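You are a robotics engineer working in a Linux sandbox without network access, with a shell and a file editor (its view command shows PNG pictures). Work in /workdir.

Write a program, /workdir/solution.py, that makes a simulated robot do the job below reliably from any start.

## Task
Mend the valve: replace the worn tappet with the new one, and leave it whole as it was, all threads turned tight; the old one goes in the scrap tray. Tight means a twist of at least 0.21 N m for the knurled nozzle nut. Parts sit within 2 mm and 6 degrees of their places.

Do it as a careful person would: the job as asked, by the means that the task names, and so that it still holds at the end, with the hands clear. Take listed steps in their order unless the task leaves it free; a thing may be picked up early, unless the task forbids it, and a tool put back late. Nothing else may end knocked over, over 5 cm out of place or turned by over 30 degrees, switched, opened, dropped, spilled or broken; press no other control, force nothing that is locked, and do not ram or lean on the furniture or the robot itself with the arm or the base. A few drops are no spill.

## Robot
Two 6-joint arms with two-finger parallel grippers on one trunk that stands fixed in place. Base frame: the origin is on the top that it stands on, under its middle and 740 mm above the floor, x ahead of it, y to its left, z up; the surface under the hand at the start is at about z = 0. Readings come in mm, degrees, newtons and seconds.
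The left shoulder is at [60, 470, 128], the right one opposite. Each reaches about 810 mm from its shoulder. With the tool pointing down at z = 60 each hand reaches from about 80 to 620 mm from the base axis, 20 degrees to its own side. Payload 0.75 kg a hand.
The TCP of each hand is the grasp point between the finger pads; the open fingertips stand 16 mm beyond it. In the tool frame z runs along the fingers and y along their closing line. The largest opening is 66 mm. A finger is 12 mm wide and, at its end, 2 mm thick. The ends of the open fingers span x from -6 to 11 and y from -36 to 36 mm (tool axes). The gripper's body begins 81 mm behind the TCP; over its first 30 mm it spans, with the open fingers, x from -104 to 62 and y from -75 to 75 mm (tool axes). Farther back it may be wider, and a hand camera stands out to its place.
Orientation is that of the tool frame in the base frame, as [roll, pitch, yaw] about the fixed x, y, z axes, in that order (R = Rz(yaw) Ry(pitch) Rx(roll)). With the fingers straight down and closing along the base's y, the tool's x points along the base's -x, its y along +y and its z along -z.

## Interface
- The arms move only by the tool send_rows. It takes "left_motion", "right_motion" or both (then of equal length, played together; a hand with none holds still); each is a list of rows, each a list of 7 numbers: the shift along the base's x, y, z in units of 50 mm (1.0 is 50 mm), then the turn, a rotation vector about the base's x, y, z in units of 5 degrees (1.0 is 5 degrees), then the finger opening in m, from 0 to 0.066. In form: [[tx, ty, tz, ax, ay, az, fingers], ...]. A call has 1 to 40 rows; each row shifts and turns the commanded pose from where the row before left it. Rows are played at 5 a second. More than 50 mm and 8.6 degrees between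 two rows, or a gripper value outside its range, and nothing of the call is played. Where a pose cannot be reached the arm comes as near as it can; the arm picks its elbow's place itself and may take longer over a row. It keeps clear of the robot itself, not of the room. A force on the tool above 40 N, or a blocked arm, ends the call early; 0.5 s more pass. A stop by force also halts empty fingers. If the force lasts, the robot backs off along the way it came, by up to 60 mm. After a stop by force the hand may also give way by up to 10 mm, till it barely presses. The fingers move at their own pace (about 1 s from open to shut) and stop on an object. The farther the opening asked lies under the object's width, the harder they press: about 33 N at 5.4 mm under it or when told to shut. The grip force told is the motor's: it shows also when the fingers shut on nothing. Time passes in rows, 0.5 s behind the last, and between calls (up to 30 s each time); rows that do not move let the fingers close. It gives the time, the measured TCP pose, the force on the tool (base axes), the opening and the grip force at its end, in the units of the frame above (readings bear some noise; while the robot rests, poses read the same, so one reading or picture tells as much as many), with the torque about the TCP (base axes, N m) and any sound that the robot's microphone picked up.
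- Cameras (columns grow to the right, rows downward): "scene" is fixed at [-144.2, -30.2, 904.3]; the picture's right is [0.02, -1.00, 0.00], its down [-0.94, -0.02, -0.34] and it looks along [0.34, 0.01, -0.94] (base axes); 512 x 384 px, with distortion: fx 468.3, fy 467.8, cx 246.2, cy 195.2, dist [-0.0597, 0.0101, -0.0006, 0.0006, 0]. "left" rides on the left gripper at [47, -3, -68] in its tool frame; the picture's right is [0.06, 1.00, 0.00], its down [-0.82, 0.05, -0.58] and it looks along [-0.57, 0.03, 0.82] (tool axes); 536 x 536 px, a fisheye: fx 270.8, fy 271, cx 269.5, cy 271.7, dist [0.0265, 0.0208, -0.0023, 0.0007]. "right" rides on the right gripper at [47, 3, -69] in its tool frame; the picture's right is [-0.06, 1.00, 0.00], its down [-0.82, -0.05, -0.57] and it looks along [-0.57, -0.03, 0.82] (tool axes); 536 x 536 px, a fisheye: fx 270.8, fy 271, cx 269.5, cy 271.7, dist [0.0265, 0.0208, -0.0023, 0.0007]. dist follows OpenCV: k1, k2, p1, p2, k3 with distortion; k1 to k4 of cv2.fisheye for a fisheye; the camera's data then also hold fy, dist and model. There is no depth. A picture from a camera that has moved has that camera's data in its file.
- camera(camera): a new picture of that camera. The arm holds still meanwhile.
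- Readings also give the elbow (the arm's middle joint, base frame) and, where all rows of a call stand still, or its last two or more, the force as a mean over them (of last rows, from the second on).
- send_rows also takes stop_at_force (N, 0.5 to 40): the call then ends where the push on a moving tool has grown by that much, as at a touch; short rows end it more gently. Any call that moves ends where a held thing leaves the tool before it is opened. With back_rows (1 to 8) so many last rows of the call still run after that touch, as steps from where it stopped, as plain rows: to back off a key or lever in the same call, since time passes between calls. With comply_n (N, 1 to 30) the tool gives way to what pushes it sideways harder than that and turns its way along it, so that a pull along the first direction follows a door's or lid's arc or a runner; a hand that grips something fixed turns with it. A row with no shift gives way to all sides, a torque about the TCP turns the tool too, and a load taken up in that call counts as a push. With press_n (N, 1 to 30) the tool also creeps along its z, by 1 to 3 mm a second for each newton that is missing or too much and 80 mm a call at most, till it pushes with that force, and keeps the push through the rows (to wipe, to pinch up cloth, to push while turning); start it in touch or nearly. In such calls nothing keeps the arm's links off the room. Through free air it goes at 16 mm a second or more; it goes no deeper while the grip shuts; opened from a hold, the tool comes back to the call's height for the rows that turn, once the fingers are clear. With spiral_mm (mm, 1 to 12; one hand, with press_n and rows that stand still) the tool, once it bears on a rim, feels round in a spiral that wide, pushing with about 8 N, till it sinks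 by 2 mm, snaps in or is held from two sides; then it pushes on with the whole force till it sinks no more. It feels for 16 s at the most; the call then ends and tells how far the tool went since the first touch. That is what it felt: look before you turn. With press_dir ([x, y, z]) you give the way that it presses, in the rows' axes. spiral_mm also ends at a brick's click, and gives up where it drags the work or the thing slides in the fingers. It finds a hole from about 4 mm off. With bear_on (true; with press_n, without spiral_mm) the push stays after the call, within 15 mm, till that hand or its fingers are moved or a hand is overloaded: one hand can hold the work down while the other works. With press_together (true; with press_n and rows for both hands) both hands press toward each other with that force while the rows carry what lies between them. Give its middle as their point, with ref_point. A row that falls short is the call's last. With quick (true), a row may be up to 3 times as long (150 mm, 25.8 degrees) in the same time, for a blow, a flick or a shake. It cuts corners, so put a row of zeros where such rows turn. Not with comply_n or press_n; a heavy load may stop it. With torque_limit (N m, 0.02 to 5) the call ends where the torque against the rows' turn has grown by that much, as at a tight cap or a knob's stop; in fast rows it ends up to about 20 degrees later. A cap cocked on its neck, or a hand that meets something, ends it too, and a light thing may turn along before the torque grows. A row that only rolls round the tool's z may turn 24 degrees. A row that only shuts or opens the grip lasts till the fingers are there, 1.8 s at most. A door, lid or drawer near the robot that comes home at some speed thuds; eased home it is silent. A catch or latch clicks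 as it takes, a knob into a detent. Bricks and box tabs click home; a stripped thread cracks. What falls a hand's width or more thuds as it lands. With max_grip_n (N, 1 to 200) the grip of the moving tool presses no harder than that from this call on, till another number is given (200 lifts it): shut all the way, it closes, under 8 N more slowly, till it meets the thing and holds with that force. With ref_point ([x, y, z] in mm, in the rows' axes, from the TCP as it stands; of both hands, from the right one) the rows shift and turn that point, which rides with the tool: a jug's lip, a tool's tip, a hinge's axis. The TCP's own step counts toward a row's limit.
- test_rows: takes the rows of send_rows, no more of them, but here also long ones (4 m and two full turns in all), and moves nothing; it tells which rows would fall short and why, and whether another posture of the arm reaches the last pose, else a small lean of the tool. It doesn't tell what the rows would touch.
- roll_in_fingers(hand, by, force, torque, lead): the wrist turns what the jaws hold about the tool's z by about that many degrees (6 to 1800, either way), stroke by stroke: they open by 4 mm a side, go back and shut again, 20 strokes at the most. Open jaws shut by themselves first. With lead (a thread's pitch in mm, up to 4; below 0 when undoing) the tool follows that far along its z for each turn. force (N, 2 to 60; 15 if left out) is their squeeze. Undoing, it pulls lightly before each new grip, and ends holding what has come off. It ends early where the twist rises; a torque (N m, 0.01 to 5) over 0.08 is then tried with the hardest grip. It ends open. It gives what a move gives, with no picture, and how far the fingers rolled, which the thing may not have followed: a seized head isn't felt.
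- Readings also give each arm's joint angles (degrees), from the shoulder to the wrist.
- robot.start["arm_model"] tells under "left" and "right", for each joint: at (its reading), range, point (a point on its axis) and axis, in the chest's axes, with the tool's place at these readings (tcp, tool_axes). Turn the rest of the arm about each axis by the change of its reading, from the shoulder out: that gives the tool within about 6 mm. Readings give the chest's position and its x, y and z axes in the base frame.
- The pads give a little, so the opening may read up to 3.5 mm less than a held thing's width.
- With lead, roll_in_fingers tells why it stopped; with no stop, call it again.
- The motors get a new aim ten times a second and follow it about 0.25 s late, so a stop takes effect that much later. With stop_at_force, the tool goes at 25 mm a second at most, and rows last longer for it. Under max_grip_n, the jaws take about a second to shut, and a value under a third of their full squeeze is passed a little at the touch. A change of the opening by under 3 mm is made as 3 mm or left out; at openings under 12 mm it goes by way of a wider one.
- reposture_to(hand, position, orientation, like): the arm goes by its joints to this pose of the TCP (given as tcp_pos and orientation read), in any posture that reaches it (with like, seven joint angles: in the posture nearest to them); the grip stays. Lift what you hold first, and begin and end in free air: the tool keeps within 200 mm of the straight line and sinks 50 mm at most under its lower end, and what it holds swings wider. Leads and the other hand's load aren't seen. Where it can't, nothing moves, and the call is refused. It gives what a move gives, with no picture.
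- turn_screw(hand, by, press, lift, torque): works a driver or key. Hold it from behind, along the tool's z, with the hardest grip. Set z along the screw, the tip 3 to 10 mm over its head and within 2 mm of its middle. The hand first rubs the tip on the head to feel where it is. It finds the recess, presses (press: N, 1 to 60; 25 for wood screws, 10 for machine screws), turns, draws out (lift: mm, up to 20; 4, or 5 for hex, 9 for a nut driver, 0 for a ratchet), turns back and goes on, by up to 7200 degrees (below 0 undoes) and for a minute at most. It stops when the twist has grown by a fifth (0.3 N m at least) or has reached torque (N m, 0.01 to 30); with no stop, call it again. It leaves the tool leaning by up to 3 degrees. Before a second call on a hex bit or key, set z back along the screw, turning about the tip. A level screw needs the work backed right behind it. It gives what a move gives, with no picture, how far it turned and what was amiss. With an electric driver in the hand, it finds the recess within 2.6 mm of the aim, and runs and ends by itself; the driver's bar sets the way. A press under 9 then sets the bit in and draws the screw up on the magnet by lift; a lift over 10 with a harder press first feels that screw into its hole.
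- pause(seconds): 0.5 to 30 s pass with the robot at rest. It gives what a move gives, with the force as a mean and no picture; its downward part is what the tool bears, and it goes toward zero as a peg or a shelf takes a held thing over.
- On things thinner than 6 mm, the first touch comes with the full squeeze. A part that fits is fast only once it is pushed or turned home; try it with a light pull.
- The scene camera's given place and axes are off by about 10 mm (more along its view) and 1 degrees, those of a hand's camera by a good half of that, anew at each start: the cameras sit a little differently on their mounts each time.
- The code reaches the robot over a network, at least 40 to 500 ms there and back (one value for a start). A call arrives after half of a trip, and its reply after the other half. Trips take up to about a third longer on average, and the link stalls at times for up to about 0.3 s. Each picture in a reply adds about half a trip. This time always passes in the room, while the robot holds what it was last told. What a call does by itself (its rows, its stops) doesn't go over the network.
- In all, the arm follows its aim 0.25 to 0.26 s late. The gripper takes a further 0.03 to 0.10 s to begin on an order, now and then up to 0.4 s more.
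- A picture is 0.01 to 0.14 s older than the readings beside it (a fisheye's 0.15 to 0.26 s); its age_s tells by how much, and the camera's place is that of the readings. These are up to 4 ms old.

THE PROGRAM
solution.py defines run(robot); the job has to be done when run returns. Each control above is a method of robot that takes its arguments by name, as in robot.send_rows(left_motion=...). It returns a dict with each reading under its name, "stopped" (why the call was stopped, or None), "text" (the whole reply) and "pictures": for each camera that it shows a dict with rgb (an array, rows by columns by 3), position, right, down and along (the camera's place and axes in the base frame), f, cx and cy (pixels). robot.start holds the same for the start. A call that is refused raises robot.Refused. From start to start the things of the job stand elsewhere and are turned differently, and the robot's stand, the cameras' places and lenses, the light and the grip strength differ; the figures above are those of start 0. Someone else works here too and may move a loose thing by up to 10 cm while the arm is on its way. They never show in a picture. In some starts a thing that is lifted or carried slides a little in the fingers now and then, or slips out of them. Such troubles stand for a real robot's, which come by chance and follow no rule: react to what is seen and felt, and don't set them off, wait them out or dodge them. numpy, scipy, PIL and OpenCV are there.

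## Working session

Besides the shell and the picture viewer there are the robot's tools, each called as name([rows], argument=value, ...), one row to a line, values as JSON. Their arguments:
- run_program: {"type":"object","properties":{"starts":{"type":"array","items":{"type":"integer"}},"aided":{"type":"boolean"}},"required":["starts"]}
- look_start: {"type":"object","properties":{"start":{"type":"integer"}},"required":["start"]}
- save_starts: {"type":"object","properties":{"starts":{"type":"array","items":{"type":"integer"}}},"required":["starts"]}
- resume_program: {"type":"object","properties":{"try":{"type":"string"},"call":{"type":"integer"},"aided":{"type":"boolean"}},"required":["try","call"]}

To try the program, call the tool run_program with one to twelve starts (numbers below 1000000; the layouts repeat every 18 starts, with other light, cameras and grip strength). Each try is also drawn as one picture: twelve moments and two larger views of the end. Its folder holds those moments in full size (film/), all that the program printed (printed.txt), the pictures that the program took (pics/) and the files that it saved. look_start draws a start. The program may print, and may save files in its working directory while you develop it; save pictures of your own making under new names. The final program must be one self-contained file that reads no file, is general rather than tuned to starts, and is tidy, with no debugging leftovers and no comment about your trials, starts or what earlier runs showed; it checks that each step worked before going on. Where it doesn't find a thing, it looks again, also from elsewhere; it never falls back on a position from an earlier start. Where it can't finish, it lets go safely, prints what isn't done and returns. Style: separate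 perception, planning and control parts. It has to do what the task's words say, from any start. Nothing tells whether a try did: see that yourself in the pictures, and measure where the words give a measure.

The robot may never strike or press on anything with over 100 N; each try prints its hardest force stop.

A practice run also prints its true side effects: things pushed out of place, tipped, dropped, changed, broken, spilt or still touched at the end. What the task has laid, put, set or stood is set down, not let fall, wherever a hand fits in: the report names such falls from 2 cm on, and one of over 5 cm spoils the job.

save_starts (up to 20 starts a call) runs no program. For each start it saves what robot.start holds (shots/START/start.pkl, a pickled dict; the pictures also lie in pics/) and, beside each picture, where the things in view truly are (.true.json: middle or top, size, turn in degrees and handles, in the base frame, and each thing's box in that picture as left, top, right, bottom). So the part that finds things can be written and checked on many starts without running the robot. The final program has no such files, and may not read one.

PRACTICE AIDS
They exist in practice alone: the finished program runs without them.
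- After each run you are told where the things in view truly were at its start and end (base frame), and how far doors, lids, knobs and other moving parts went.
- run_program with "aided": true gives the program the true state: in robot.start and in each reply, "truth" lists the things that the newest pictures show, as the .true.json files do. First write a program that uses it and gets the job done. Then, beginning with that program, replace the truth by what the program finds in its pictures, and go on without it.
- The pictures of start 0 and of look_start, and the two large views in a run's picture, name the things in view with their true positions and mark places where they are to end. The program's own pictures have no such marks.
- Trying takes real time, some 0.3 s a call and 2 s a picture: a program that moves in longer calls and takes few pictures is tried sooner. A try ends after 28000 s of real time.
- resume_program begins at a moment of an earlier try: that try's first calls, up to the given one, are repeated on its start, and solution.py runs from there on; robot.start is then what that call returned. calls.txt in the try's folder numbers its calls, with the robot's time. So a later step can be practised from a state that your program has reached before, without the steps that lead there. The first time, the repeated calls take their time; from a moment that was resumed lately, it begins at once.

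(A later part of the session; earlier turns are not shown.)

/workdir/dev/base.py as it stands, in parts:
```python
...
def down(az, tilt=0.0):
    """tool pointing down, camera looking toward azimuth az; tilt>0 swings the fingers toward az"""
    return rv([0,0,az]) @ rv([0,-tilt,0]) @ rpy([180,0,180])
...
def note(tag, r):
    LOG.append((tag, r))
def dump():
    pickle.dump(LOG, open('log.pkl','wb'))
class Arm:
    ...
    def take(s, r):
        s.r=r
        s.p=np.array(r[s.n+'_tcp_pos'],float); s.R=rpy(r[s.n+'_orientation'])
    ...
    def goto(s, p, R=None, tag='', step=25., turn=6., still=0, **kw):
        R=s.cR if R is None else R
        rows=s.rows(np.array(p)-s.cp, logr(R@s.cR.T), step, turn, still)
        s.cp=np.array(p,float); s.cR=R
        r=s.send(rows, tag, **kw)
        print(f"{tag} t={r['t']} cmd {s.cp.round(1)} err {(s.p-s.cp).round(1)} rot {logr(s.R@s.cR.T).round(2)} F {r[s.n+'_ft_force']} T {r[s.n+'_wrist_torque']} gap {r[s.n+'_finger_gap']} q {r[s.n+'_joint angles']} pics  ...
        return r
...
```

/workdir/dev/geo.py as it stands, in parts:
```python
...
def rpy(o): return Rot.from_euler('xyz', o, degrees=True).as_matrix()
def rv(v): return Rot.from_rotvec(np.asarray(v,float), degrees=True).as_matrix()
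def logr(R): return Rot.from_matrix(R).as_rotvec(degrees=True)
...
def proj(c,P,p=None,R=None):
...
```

View /workdir/view/a.png

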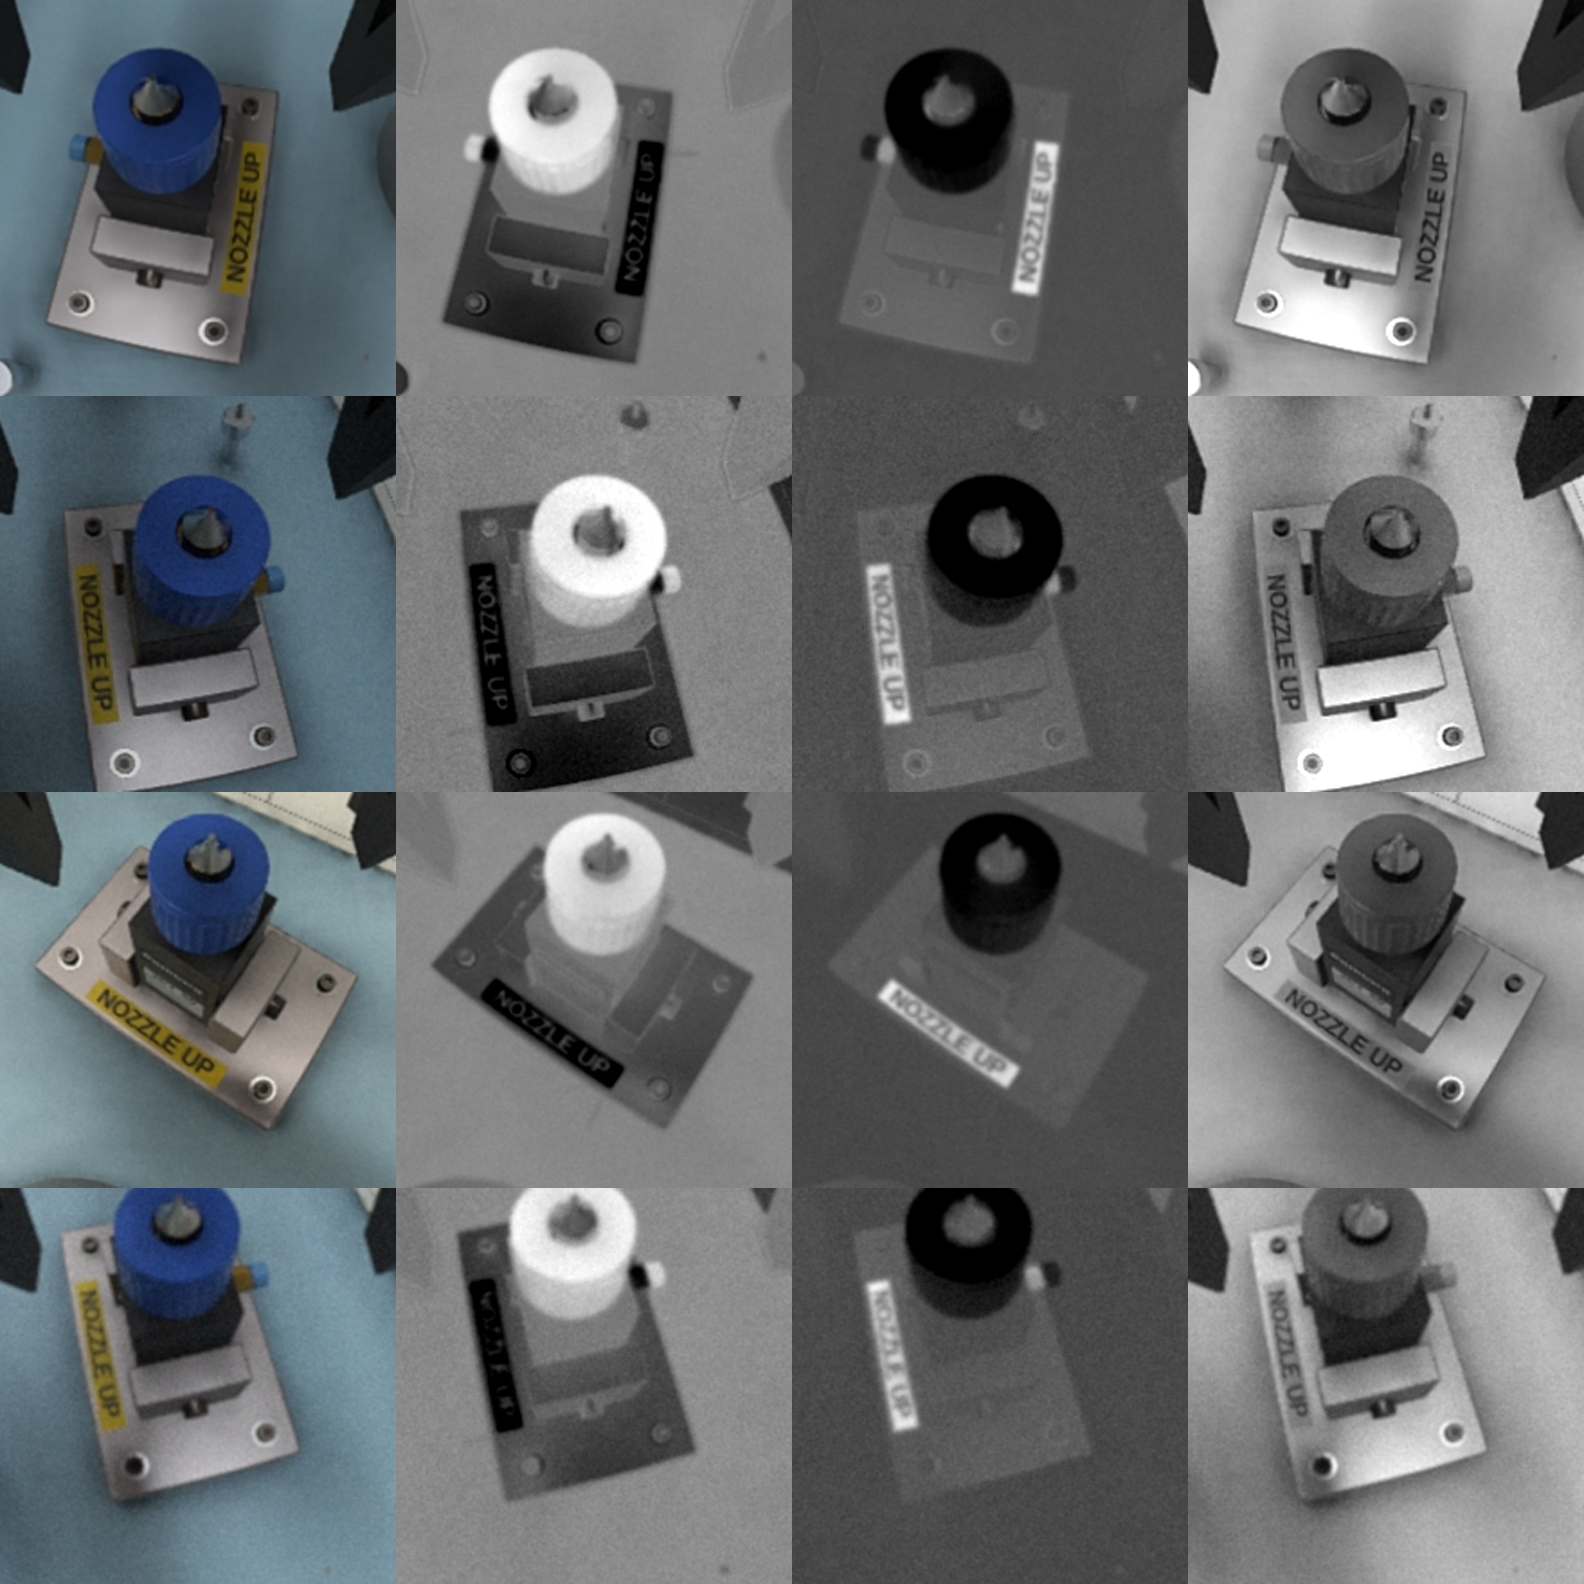

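```bash
cd /workdir; cat > dev/vis0.py <<'EOF'
import numpy as np, cv2, pickle
from scipy.ndimage import map_coordinates
from geo import *
MOUNT={'left':(np.array([47.03,-2.81,-68.36]),rv([-28.08,-26.45,83.63])),'right':(np.array([47.02,2.8,-68.84]),rv([-26.88,-28.52,90.2]))}
def sample(img,uv): return map_coordinates(img,[uv[...,1],uv[...,0]],order=1,mode='nearest')
def table_colour(rgb):
    px=rgb[20:300:3,60:480:3].reshape(-1,3).astype(float); s=px.sum(1)
    a=(px[:,2]-px[:,0])/(s+1); b=(px[:,1]-px[:,0])/(s+1)
    ok=(s>120)&(a>.02)&(a<.25)&(b>.02)&(b<.14)&(px.max(1)<250)
    m=np.array([np.median(a[ok]),np.median(b[ok])])
    for r in (.04,.025,.015):
        k=ok&(np.hypot(a-m[0],b-m[1])<r); m=np.array([a[k].mean(),b[k].mean()])
    return px[k].mean(0)
class View:
    def __init__(s,c,gap=66):
        s.c=c; s.rgb=c['rgb']; s.gap=gap
        s.table=table_colour(s.rgb)
        n=cv2.GaussianBlur(s.rgb.astype(np.float32),(0,0),.7)/s.table.astype(np.float32)
        s.n=n; lum=n.mean(2); blue=n[...,2]-n[...,0]
        s.ch={'blue':blue,'warm':-blue,'yellow':(n[...,0]+n[...,1])/2-n[...,2],'dark':-lum,'light':lum}
def find_edges(img,uv,n,reach):
    s=np.arange(-reach-2,reach+2.01,0.5)
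    t=np.stack([-n[:,1],n[:,0]],-1)
    prof=sum(sample(img,uv[:,None]+s[None,:,None]*n[:,None]+k*t[:,None]) for k in(-1,0,1))/3
    g=prof[:,:-4]-prof[:,4:]; s=s[2:-2]
    w=np.exp(-0.5*(s/reach)**2)*(np.abs(s)<=reach)
    i=np.clip(np.argmax(g*w,1),2,len(s)-3); k=np.arange(len(i))
    for _ in range(2):
        i=np.clip(i+(g[k,i+1]>g[k,i])*1-(g[k,i-1]>np.maximum(g[k,i],g[k,i+1]))*1,2,len(s)-3)
    a,b,c=g[k,i-2],g[k,i],g[k,i+2]
    off=s[i]+np.clip(0.5*(a-c)/np.minimum(a-2*b+c,-1e-9),-1,1)
    return off,np.where((b>=a)&(b>=c),b,0)
def line(a,b,out,n,ch,tag,t0=.06,t1=.94):
    a,b=np.array(a,float),np.array(b,float); t=np.linspace(t0,t1,n)[:,None]
    return (a+t*(b-a),np.tile((b-a)/np.linalg.norm(b-a),(n,1)),np.tile(np.array(out,float),(n,1)),[ch]*n,[tag]*n)
def arc(c,r,z,a0,a1,n,ch,tag,sign=1):
    a=np.linspace(a0,a1,n); o=np.stack([np.cos(a),np.sin(a),0*a],-1)
    return (np.array([c[0],c[1],z])+r*o,np.stack([-o[:,1],o[:,0],0*a],-1),o*sign,[ch]*n,[tag]*n)
def join(parts): return [np.concatenate([np.asarray(p[i]) for p in parts]) for i in range(5)]
def hidden(P,eye,solids):
    d=eye-P; out=np.zeros(len(P),bool); d=np.where(np.abs(d)<1e-6,1e-6,d)
    for lo,hi,rnd in solids:
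        lo,hi=np.array(lo,float),np.array(hi,float)
        ta,tb=(lo-P)/d,(hi-P)/d; t0,t1=np.minimum(ta,tb),np.maximum(ta,tb)
        if rnd:
            q=P[:,:2]-(lo+hi)[:2]/2; a=(d[:,:2]**2).sum(1); b=(q*d[:,:2]).sum(1); disc=b*b-a*((q*q).sum(1)-((hi-lo)[0]/2)**2)
            w=np.sqrt(np.maximum(disc,0)); t0[:,0]=t0[:,1]=np.where(disc>0,(-b-w)/a,9); t1[:,0]=t1[:,1]=(-b+w)/a
        a,b=t0.max(1),t1.min(1); out|=(a<b)&(a>0.0)&(a<1)
    return out
def normals(c,P,T,O,p,R):
    uv=proj(c,P,p,R); d=proj(c,P+.05*T,p,R)-uv; d/=np.linalg.norm(d,axis=1)[:,None]
    n=np.stack([-d[:,1],d[:,0]],-1); n*=np.sign(((proj(c,P+.05*O,p,R)-uv)*n).sum(1))[:,None]
    return uv,n
FING=np.array([[-2.2,0,16],[7.6,0,16],[-25.5,6.4,-48.5],[7.6,2,16],[18.8,26.7,-40.5],[-19.8,7.85,-62.5],[-19.8,7.85,-68.5]])
def finger_edges(g):
    parts=[]
    for sd in (1,-1):
        V=(FING+[0,g/2,0])*[1,sd,1]
        parts+=[line(V[0],V[1],[0,-sd,.3],4,'dark','tip',.2,.8),line(V[2],V[0],[-.3,-sd,0],16,'dark','far',.08,.97),line(V[3],V[4],[1,0,1],12,'dark','near',.05,.7),line(V[5],V[6],[-.3,-sd,0],4,'dark','root',0,1)]
    return join(parts)
def finger_mask(c,g,p,R):
    m=np.zeros((536,536),np.uint8)
    for sd in (1,-1):
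        V=(FING+[0,g/2,0])*[1,sd,1]; V=np.array([V[6]+[0,0,-30],V[2],V[0],V[1],V[3],V[4]+[8,0,0],V[4]+[8,sd*40,0],V[4]+[-10,sd*60,-50]])
        Q=np.concatenate([np.linspace(a,b,8) for a,b in zip(V[:-1],V[1:])])
        cv2.fillPoly(m,[np.round(proj(c,Q,p,R)).astype(np.int32)],1)
    m=cv2.dilate(m,np.ones((7,7),np.uint8))
    y,x=np.mgrid[:536,:536]; m[(np.hypot(x-c['cx'],y-c['cy'])>295)|(x<5)|(y<5)|(x>530)|(y>530)]=1
    return m
FLOOR={'blue':.08,'warm':.04,'yellow':.1,'dark':.08,'light':.08}
def measure(v,E,p,R,reach,keep=None):
    P,T,O,ch,tag=E; uv,n=normals(v.c,P,T,O,p,R); off=np.zeros(len(P)); ok=np.zeros(len(P),bool)
    for k in set(ch):
        m=ch==k; off[m],st=find_edges(v.ch[k],uv[m],n[m],reach); ok[m]=st>FLOOR[k]
    if keep is not None: ok&=keep(P,uv)
    return uv+off[:,None]*n,n,ok
def fit_pose(views,model,p0,R0,sig,reaches,keep=None,e=None,piv=None):
    e=np.zeros(6) if e is None else e.copy()
    pose=lambda e:(p0+e[:3] if piv is None else piv+e[:3]+rv(e[3:])@(p0-piv),rv(e[3:])@R0)
    for reach in reaches:
        p,R=pose(e); D=[]
        for v in views:
            E=model(v,p); q,n,ok=measure(v,E,p,R,reach,keep and (lambda P,uv:keep(v,P,uv,p))); D.append((v,E[0][ok],q[ok],n[ok]))
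        f=lambda e:np.concatenate([((proj(v.c,P,*pose(e))-q)*n).sum(1) for v,P,q,n in D])
        for _ in range(3):
            r=f(e); J=np.stack([(f(e+d*.01)-r)/.01 for d in np.eye(6)],1); sc=max(.4,reach/4)
            w=1/(1+(r/sc)**2)/sc**2/4
            H=J.T@(J*w[:,None])+np.diag(1/sig**2); e=e-np.linalg.solve(H,J.T@(w*r)+e/sig**2)
    r=f(e)
    return (*pose(e),e,r,np.linalg.inv(H))
def calibrate(views,hand):
    p0,R0=MOUNT[hand]; best=(-1e9,None); v=views[0]; P,T,O,_,_=finger_edges(v.gap)
    _,n=normals(v.c,P,T,O,p0,R0)
    G=np.stack(np.meshgrid(np.arange(-14,14.1,1),np.arange(-12,12.1,1),np.arange(-14,14.1,2)),-1).reshape(-1,3)
    uv=proj(v.c,P[None,::2]-G[:,None],p0,R0); n=n[::2]; im=v.ch['light']
    a,b=sample(im,uv+2.5*n),sample(im,uv-2.5*n); sc=(np.clip(a-b,0,.3)*(b<.5)).sum(1)
    e=np.r_[G[np.argmax(sc)],0,0,0]
    return fit_pose(views,lambda v,p:finger_edges(v.gap),p0,R0,np.array([5,5,5,.5,.5,.5]),(6,4,3,2,2),lambda v,P,uv,p:(uv.min(1)>6)&(uv.max(1)<529),e)
G0=dict(pa=40.,pb=62.5,pz=10.,li=-27.,lo=-37.5,ly=34.5,ba=17.2,bb=17.2,bz=80.,nr=16.2,n0=84.,n1=112.,hr=6.5,ji=19.,jz=48.,ka=24.,kb=45.,kz=34.,ky=200.,kx=-10.)
def cyl_outline(c,r,z0,z1,eye,ch,tag,n=(14,5,10)):
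    d=eye[:2]-c; D=np.linalg.norm(d); az=np.arctan2(d[1],d[0]); h=np.arccos(min(r/D,1)); parts=[arc(c,r,z1,az+h,az+2*np.pi-h,n[0],ch,tag+'top')]
    for sd in (1,-1):
        o=np.array([np.cos(az+sd*h),np.sin(az+sd*h),0]); b=np.r_[c,0]+r*o
        parts.append(line(b+[0,0,z0],b+[0,0,z1],o,n[1],ch,tag+'side',.15,.85))
    parts.append(arc(c,r,z0,az-h*.9,az+h*.9,n[2],ch,tag+'bot'))
    return parts
def fixture_edges(g,eye,nut=True,block=False):
    parts=[]; pa,pb,pz=g['pa'],g['pb'],g['pz']
    for s in (1,-1):
        out=s*eye[0]>pa; z=0 if out else pz
        parts.append(line([s*pa,-pb,z],[s*pa,pb,z],[s,0,-3*out],20,'warm','plateX'+'ob'[int(out)]))
        out=s*eye[1]>pb; z=0 if out else pz
        parts.append(line([-pa,s*pb,z],[pa,s*pb,z],[0,s,-3*out],14,'warm','plateY'+'ob'[int(out)]))
        parts.append(line([g['li'],s*g['ly'],pz],[g['lo'],s*g['ly'],pz],[0,s,0],3,'yellow','labE',.25,.75))
    for x,s in ((g['li'],1),(g['lo'],-1)): parts.append(line([x,-g['ly'],pz],[x,g['ly'],pz],[s,0,0],12,'yellow','lab%d'%s))
    h=np.array([g['ba'],g['bb']]); bz=g['bz']
    for sx in (1,-1):
        for sy in (1,-1):
            if (sx*eye[0]>h[0])!=(sy*eye[1]>h[1]): parts.append(line([sx*h[0],sy*h[1],50],[sx*h[0],sy*h[1],bz],[sx,sy,0],5,'dark','bodyV'))
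        if sx*eye[0]<h[0]: parts.append(line([sx*h[0],-h[1],bz],[sx*h[0],h[1],bz],[sx,0,0],8,'dark','bodyT'))
        if sx*eye[1]<h[1]: parts.append(line([-h[0],sx*h[1],bz],[h[0],sx*h[1],bz],[0,sx,0],8,'dark','bodyT'))
        if sx*eye[1]>g['ji']+5: parts.append(line([-14,sx*g['ji'],g['jz']],[14,sx*g['ji'],g['jz']],[0,sx,0],6,'dark','jaw'))
    if nut: parts+=cyl_outline(np.zeros(2),g['nr'],g['n0'],g['n1'],eye,'blue','nut',(22,5,10))
    if block:
        c=np.array([g['kx'],g['ky']]); a,b=g['ka'],g['kb']
        for s in (1,-1):
            if s*(eye[0]-c[0])<a: parts.append(line([c[0]+s*a,c[1]-b,g['kz']],[c[0]+s*a,c[1]+b,g['kz']],[s,0,0],10,'light','block'))
            if s*(eye[1]-c[1])<b: parts.append(line([c[0]-a,c[1]+s*b,g['kz']],[c[0]+a,c[1]+s*b,g['kz']],[0,s,0],8,'light','block'))
    return join(parts)
SOL=[([-18.5,-18.5,10],[18.5,18.5,81],0),([-22,-34,10],[22,-18,49],0),([-22,18,10],[22,34,49],0),([17,-6,58],[38,6,74],0),([-6,-41,22],[6,41,36],0)]
NUT=[([-17.5,-17.5,83],[17.5,17.5,113],1),([-6,-6,100],[6,6,124],1)]
def visible(v,P,uv,eye,nut=True):
    i=np.clip(np.round(uv).astype(int),0,535)
    return (v.mask[i[:,1],i[:,0]]==0)&~hidden(P,eye,SOL+(NUT if nut else []))
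EOF
cat > dev/ba1.py <<'EOF'
import sys; sys.path.insert(0,'dev')
from vis0 import *
def blob(m,near):
    n,lab,st,cen=cv2.connectedComponentsWithStats(m.astype(np.uint8))
    k=[i for i in range(1,n) if st[i,4]>60]
    return cen[min(k,key=lambda i:np.linalg.norm(cen[i]-near)/st[i,4]**.3)]
def load(run,valve=(145,40),tags=('valve',)):
    L=pickle.load(open(f'runs/{run}/log.pkl','rb')); last=None; out=[]
    for t,r in L:
        if 'left_tcp_pos' in r: last=r
        if 'left_tcp_pos' not in r:
            h=list(r['pictures'])[0]
            if h!='scene':
                v=View(r['pictures'][h],last[h+'_finger_gap']); v.tag=t; v.hand=h; v.read=last; v.run=run; out.append(v)
    return out
def track(v,mp,mR,g,valve,block=False):
    pt=np.array(v.read[v.hand+'_tcp_pos'])-[*valve,0]; Rt=rpy(v.read[v.hand+'_orientation'])
    p0,R0=pt+Rt@mp,Rt@mR; v.mask=finger_mask(v.c,v.gap,mp,mR); v.pt=pt; v.Rt=Rt
    A=np.array([[0,0,100.],[-32,0,10]]); pred=proj(v.c,A,p0,R0)
    ob=np.array([blob(v.ch['blue']>.3,pred[0]),blob(v.ch['yellow']>.45,pred[1])])
    from scipy.optimize import least_squares
    sig=np.array([8,8,8,3,3,3.])
    e=least_squares(lambda e:np.r_[(proj(v.c,A,pt+e[:3]+rv(e[3:])@(p0-pt),rv(e[3:])@R0)-ob).ravel()/3,e/sig],np.zeros(6)).x
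    v.p,v.R,v.e,v.r,v.C=fit_pose([v],lambda v,p:fixture_edges(g,p,block=block),p0,R0,sig,(10,8,6,4,3,2,2),visible,e,pt)
if __name__=='__main__':
    VS=[]; cal={}
    for run in ('004_start0','004_start3','004_start10','003_start0'):
        vs=load(run)
        for h in ('left','right'):
            f=[v for v in vs if v.hand==h and v.tag=='finger' and v.gap>5]
            if f:
                mp,mR,e,r,C=calibrate(f,h); cal[run[4:],h]=mp,mR; print(run,h,e.round(2),np.median(np.abs(r)).round(2),np.sqrt(np.diag(C)).round(2))
            for v in vs:
                if v.hand==h and v.tag in('valve','a'): track(v,*cal[run[4:],h],G0,(145,40),True); VS.append(v)
    g=dict(G0); free=[k for k in g if k not in('n1','ka','kb','kz','ky','kx','ji')]
    for it in range(4):
        Hs=np.diag([1/(.2 if k=='pz' else 2)**2 for k in free]); bs=Hs@np.array([g[k]-G0[k] for k in free]); tags={}
        for v in VS:
            v.p,v.R,e,v.r,v.C=fit_pose([v],lambda v,p:fixture_edges(g,p,block=True),v.p,v.R,np.array([8,8,8,3,3,3.]),(3,2),visible)
            E=fixture_edges(g,v.p,block=True); q,n,ok=measure(v,E,v.p,v.R,2,lambda P,uv:visible(v,P,uv,v.p))
            f=lambda g,e:((proj(v.c,fixture_edges(g,v.p,block=True)[0],v.p+e[:3],rv(e[3:])@v.R)-q)*n).sum(1)[ok]
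            r=f(g,np.zeros(6)); Jp=np.stack([(f(g,d*.01)-r)/.01 for d in np.eye(6)],1)
            try: Jg=np.stack([(f({**g,k:g[k]+.001},np.zeros(6))-r)/.001 for k in free],1)
            except ValueError: continue
            w=1/(1+(r/.4)**2)/.5; A=Jp.T@(Jp*w[:,None]); B=Jp.T@(Jg*w[:,None])
            Hs+=Jg.T@(Jg*w[:,None])-B.T@np.linalg.solve(A,B); bs+=Jg.T@(w*r)-B.T@np.linalg.solve(A,Jp.T@(w*r))
            for t,x in zip(E[4][ok],r): tags.setdefault(t,[]).append(x)
        d=np.linalg.solve(Hs,bs)
        for k,x in zip(free,d): g[k]-=x
    print({k:round(float(x),2) for k,x in g.items()})
    for t,x in tags.items(): print(t,len(x),np.median(x).round(2),(1.48*np.median(np.abs(x-np.median(x)))).round(2),end=' | ')
    print()
    tiles=[]
    for v in VS:
        mp,mR=cal[v.run[4:],v.hand]; Rt=v.R@mR.T; pt=v.p-Rt@mp
        print(v.run,v.hand[0],v.read[v.hand+'_joint angles'][6],(pt-v.pt).round(1),logr(Rt@v.Rt.T).round(2),len(v.r),np.median(np.abs(v.r)).round(2))
    for v in VS[2::6]:
        E=fixture_edges(g,v.p,block=True); q,n,ok=measure(v,E,v.p,v.R,2,lambda P,uv:visible(v,P,uv,v.p))
        im=cv2.resize(v.rgb,None,fx=2,fy=2,interpolation=cv2.INTER_CUBIC)[...,::-1].copy()
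        for u,o in zip(proj(v.c,E[0],v.p,v.R),ok): cv2.circle(im,tuple(np.round(u*2+.5).astype(int)),1,(0,255,0) if o else (0,0,255),-1)
        tiles.append(im[100:620,280:800][::-1,::-1])
    cv2.imwrite('view/a.png',np.vstack([np.hstack(tiles[:3]),np.hstack(tiles[3:6])]))
EOF
time python3 dev/ba1.py
```

```text
004_start0 left [ 4.85  2.69 -7.28 -0.31 -0.05 -0.45] 0.1 [0.1  0.14 0.19 0.05 0.09 0.08]
004_start0 right [ 1.59  4.55  3.57 -0.3   0.49 -0.61] 0.11 [0.08 0.15 0.16 0.07 0.09 0.08]
004_start3 left [ 5.04  0.32 -5.6   0.48  0.23  0.28] 0.09 [0.09 0.15 0.18 0.06 0.09 0.08]
004_start3 right [ 3.06 -1.21 -1.65  0.15 -0.55 -0.38] 0.13 [0.09 0.15 0.18 0.06 0.1  0.08]
004_start10 left [ 0.53 -0.08 -4.93  0.16  0.75 -0.24] 0.08 [0.08 0.12 0.17 0.05 0.08 0.07]
004_start10 right [ 9.47  6.47 -5.49 -0.34  0.05 -0.35] 0.07 [0.1  0.17 0.2  0.06 0.1  0.09]
{'pa': 40.45, 'pb': 63.59, 'pz': 10.38, 'li': -27.36, 'lo': -39.1, 'ly': 34.82, 'ba': 17.7, 'bb': 17.6, 'bz': 81.03, 'nr': 16.39, 'n0': 84.98, 'n1': 112.0, 'hr': 6.5, 'ji': 19.0, 'jz': 46.26, 'ka': 24.0, 'kb': 45.0, 'kz': 34.0, 'ky': 200.0, 'kx': -10.0}
plateXo 1082 -0.01 0.58 | plateYo 1091 -0.0 0.14 | labE 279 -0.01 0.24 | lab1 515 -0.03 0.41 | lab-1 585 -0.12 0.37 | bodyV 478 -0.0 0.24 | bodyT 248 -0.1 0.24 | jaw 258 -0.13 0.34 | nuttop 1092 0.05 0.17 | nutside 478 -0.27 0.54 | nutbot 467 -0.01 0.27 | plateXb 287 0.6 1.29 | block 481 -0.02 0.08 | plateYb 24 1.54 0.16 | 
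004_start0 l 0.6 [0.4 4.7 1.9] [0.5  3.27 1.81] 145 0.21
004_start0 l 39.8 [0.3 5.  2. ] [0.28 3.23 1.78] 148 0.16
004_start0 l 80.0 [0.5 5.2 1.9] [0.22 3.27 1.77] 156 0.18
004_start0 l 40.2 [0.6 5.  2.1] [0.35 3.25 1.78] 150 0.18
004_start0 l 0.9 [0.5 5.  1.9] [0.45 3.25 1.85] 147 0.19
004_start0 l -40.4 [0.1 5.1 2.4] [0.42 3.21 1.64] 123 0.16
004_start0 l 0.5 [0.4 4.8 2.1] [0.44 3.24 1.82] 144 0.22
004_start0 r 1.1 [ 11.7 -13.3   0. ] [-4.84 -1.63 -1.16] 169 0.19
004_start0 r 41.4 [ 11.9 -13.3  -0.1] [-4.71 -1.65 -1.24] 132 0.23
004_start0 r 81.6 [ 11.9 -13.2  -0. ] [-4.59 -1.7  -1.24] 138 0.26
004_start0 r 41.7 [ 11.8 -13.3  -0.1] [-4.65 -1.74 -1.06] 131 0.22
004_start0 r 1.7 [ 11.6 -13.3   0.5] [-4.76 -1.76 -1.18] 164 0.19
004_start0 r -38.1 [ 11.4 -13.4   0.6] [-4.82 -1.82 -1.3 ] 145 0.26
004_start0 r 1.3 [ 11.6 -13.4   0.3] [-4.79 -1.71 -1.15] 171 0.19
004_start3 l 0.7 [ 3.  -1.1 -1.3] [ 0.82 -2.14 -3.18] 139 0.13
004_start3 l 40.1 [ 3.2 -1.1 -1.2] [ 0.69 -2.01 -3.22] 144 0.15
004_start3 l 80.1 [ 3.6 -1.3 -1.3] [ 0.63 -1.9  -3.26] 148 0.17
004_start3 l 40.6 [ 3.3 -1.3 -1.3] [ 0.73 -2.   -3.25] 146 0.15
004_start3 l 0.9 [ 3.3 -1.3 -1.2] [ 0.83 -2.12 -3.2 ] 137 0.14
004_start3 l -40.2 [ 3.2 -1.3 -1.3] [ 0.89 -2.19 -3.26] 126 0.16
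004_start3 l 0.7 [ 3.2 -1.3 -1.4] [ 0.9  -2.08 -3.15] 139 0.15
004_start3 r 1.0 [ 0.7  8.7 -2.6] [ 0.18 -5.98  2.42] 167 0.17
004_start3 r 41.3 [ 0.7  8.9 -2.4] [ 0.15 -5.83  2.4 ] 144 0.21
004_start3 r 81.3 [ 0.8  9.  -2.5] [ 0.27 -5.86  2.36] 152 0.17
004_start3 r 41.9 [ 0.7  8.7 -2.2] [ 0.24 -5.85  2.42] 140 0.25
004_start3 r 1.5 [ 0.2  8.8 -2.5] [ 0.16 -6.05  2.45] 166 0.18
004_start3 r -38.5 [ 0.5  8.6 -2.8] [ 0.13 -6.08  2.36] 151 0.17
004_start3 r 0.8 [ 0.6  8.6 -2.9] [ 0.18 -6.    2.5 ] 164 0.18
004_start10 l 0.5 [-4.2 -3.2  0.1] [-1.11  0.91  2.05] 139 0.15
004_start10 l 39.8 [-4.  -3.1  0.2] [-1.24  0.99  2.11] 144 0.15
004_start10 l 79.9 [-4.  -3.1  0.3] [-1.29  1.05  2.01] 151 0.14
004_start10 l 40.3 [-4.  -3.2  0.2] [-1.25  1.    2.11] 143 0.15
004_start10 l 0.7 [-4.2 -3.2  0.3] [-1.05  0.84  2.13] 140 0.16
004_start10 l -40.5 [-4.  -3.4  0. ] [-0.94  0.8   2.09] 134 0.22
004_start10 l 0.1 [-4.2 -3.1  0.2] [-1.01  0.91  2.11] 141 0.2
004_start10 r 1.2 [ 1.8 -0.8  1.7] [-0.29 -0.31 -2.  ] 168 0.13
004_start10 r 41.3 [ 2.2 -0.6  1.1] [-0.21 -0.14 -1.92] 130 0.11
004_start10 r 81.6 [ 2.6 -0.5  1.2] [-0.23 -0.07 -2.06] 146 0.16
004_start10 r 41.7 [ 2.2 -0.4  1.4] [-0.25 -0.16 -1.96] 134 0.14
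004_start10 r 1.6 [ 1.8 -0.8  1.7] [-0.28 -0.26 -2.04] 167 0.1
004_start10 r -38.5 [ 2.1 -0.7  1.9] [-0.27 -0.29 -1.98] 156 0.13
004_start10 r 1.1 [ 1.8 -0.7  1.9] [-0.3  -0.24 -1.98] 168 0.13
003_start0 l -3.6 [-0.8  4.5  2.7] [0.21 3.31 1.45] 184 0.2
003_start0 l -0.8 [0.2 4.8 1.8] [0.35 3.26 1.35] 158 0.14
003_start0 l -0.8 [0.1 4.5 1.6] [0.36 3.22 1.67] 148 0.22
003_start0 l -0.8 [0.1 4.6 1.9] [0.43 3.25 1.85] 146 0.19
003_start0 l 48.5 [0.2 5.1 2.2] [0.19 3.2  1.79] 154 0.19
003_start0 l 98.8 [0.5 5.2 2.1] [0.16 3.24 1.79] 142 0.23
003_start0 l -41.4 [0.  4.8 2.3] [0.25 3.18 1.7 ] 116 0.18
003_start0 l -28.1 [1.9 1.9 2.6] [0.46 3.51 1.86] 133 0.27
real	0m7.806s
user	0m7.115s
sys	0m0.728s
```

View /workdir/view/a.png

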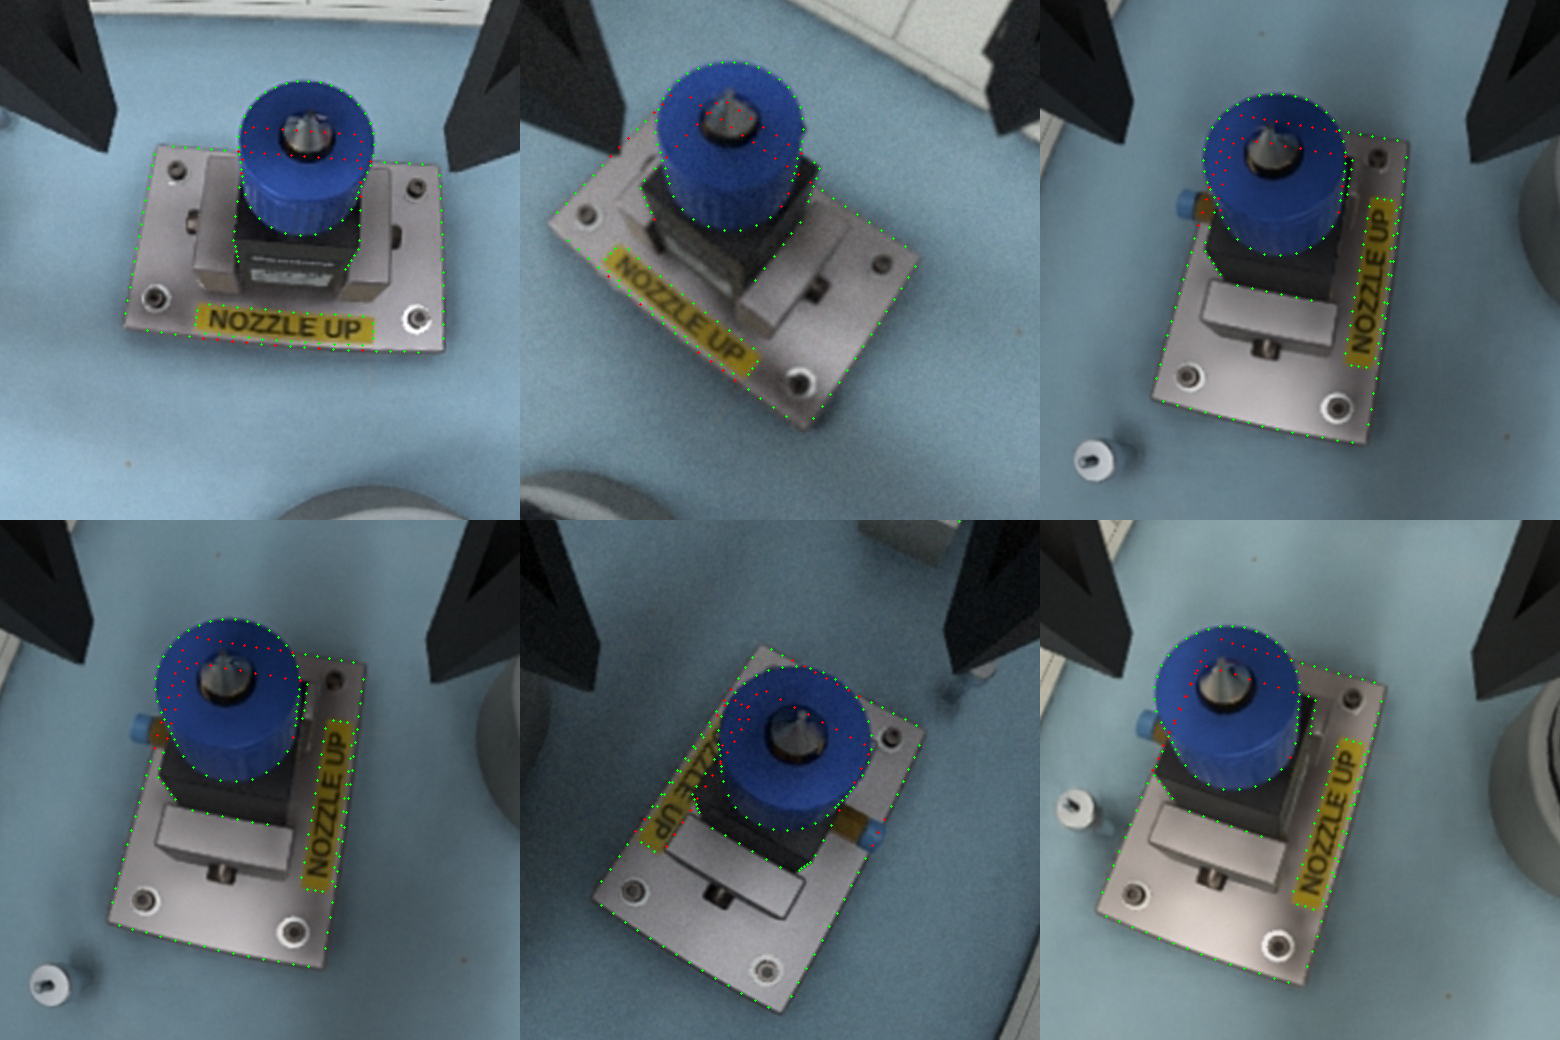

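```bash
cd /workdir; sed -i 's/^        print(f"{tag} t=/        say(f"{tag} t=/' dev/base.py; cat >> dev/base.py <<'EOF'
_f=[]
def say(*a):
    if not _f: _f.append(open('log.txt','w'))
    print(*a,file=_f[0],flush=True)
EOF
cat > dev/e3.py <<'EOF'
def run(robot):
    L=Arm(robot,'left')
    note('start',robot.start)
    L.goto([200,200,290],tag='up')
    L.goto([145,40,200],down(-79),tag='over')
    L.goto([145,40,165],down(-79),tag='over')
    for ax in range(3):
        for s in [1]*6+[-1]*12+[1]*6:
            L.goto(L.cp+np.eye(3)[ax]*s*1.0,tag=f's{ax}')
        for i in range(3):
            r=robot.pause(seconds=2); L.take(r); say('pause',(L.p-L.cp).round(1),r['left_ft_force'])
    for i in range(8): L.goto(L.cp-[0,0,3],tag='dn')
    for i in range(8): L.goto(L.cp+[0,0,3],tag='up')
    dump()
EOF
cat dev/base.py dev/e3.py > solution.py
```

```text
(no output)
```

run_program(starts=[0], aided=true)

```text
start 0: the program ran to its end; ended at 113 s after 100 calls; force stops 0; side effects: none; picture: runs/005_start0/film.png
truly, at the start (base frame, mm): new tappet middle [193.0, 190.0, 24.0], turned 178.0 degrees; brass nozzle cap middle [145.0, 40.0, 109.0], turned -90.0 degrees; knurled nozzle nut middle [145.0, 40.0, 98.0], turned -90.0 degrees; scrap tray top [135.0, -210.0, 4.0], turned -90.0 degrees; leaflet middle [368.0, -22.0, 133.0], turned -87.0 degrees; tappet block middle [135.0, 240.0, 17.0], turned -90.0 degrees; scrap tray middle [135.0, -210.0, 11.0], turned -90.0 degrees; seal kit carton middle [395.0, 500.0, 43.0], turned -94.0 degrees
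truly, at the end (base frame, mm): new tappet middle [193.0, 190.0, 24.0], turned 178.0 degrees; brass nozzle cap middle [145.0, 40.0, 109.0], turned -90.0 degrees; knurled nozzle nut middle [145.0, 40.0, 98.0], turned -90.0 degrees; scrap tray top [135.0, -210.0, 4.0], turned -90.0 degrees; leaflet middle [368.0, -22.0, 133.0], turned -87.0 degrees; tappet block middle [135.0, 240.0, 17.0], turned -90.0 degrees; scrap tray middle [135.0, -210.0, 11.0], turned -90.0 degrees
```

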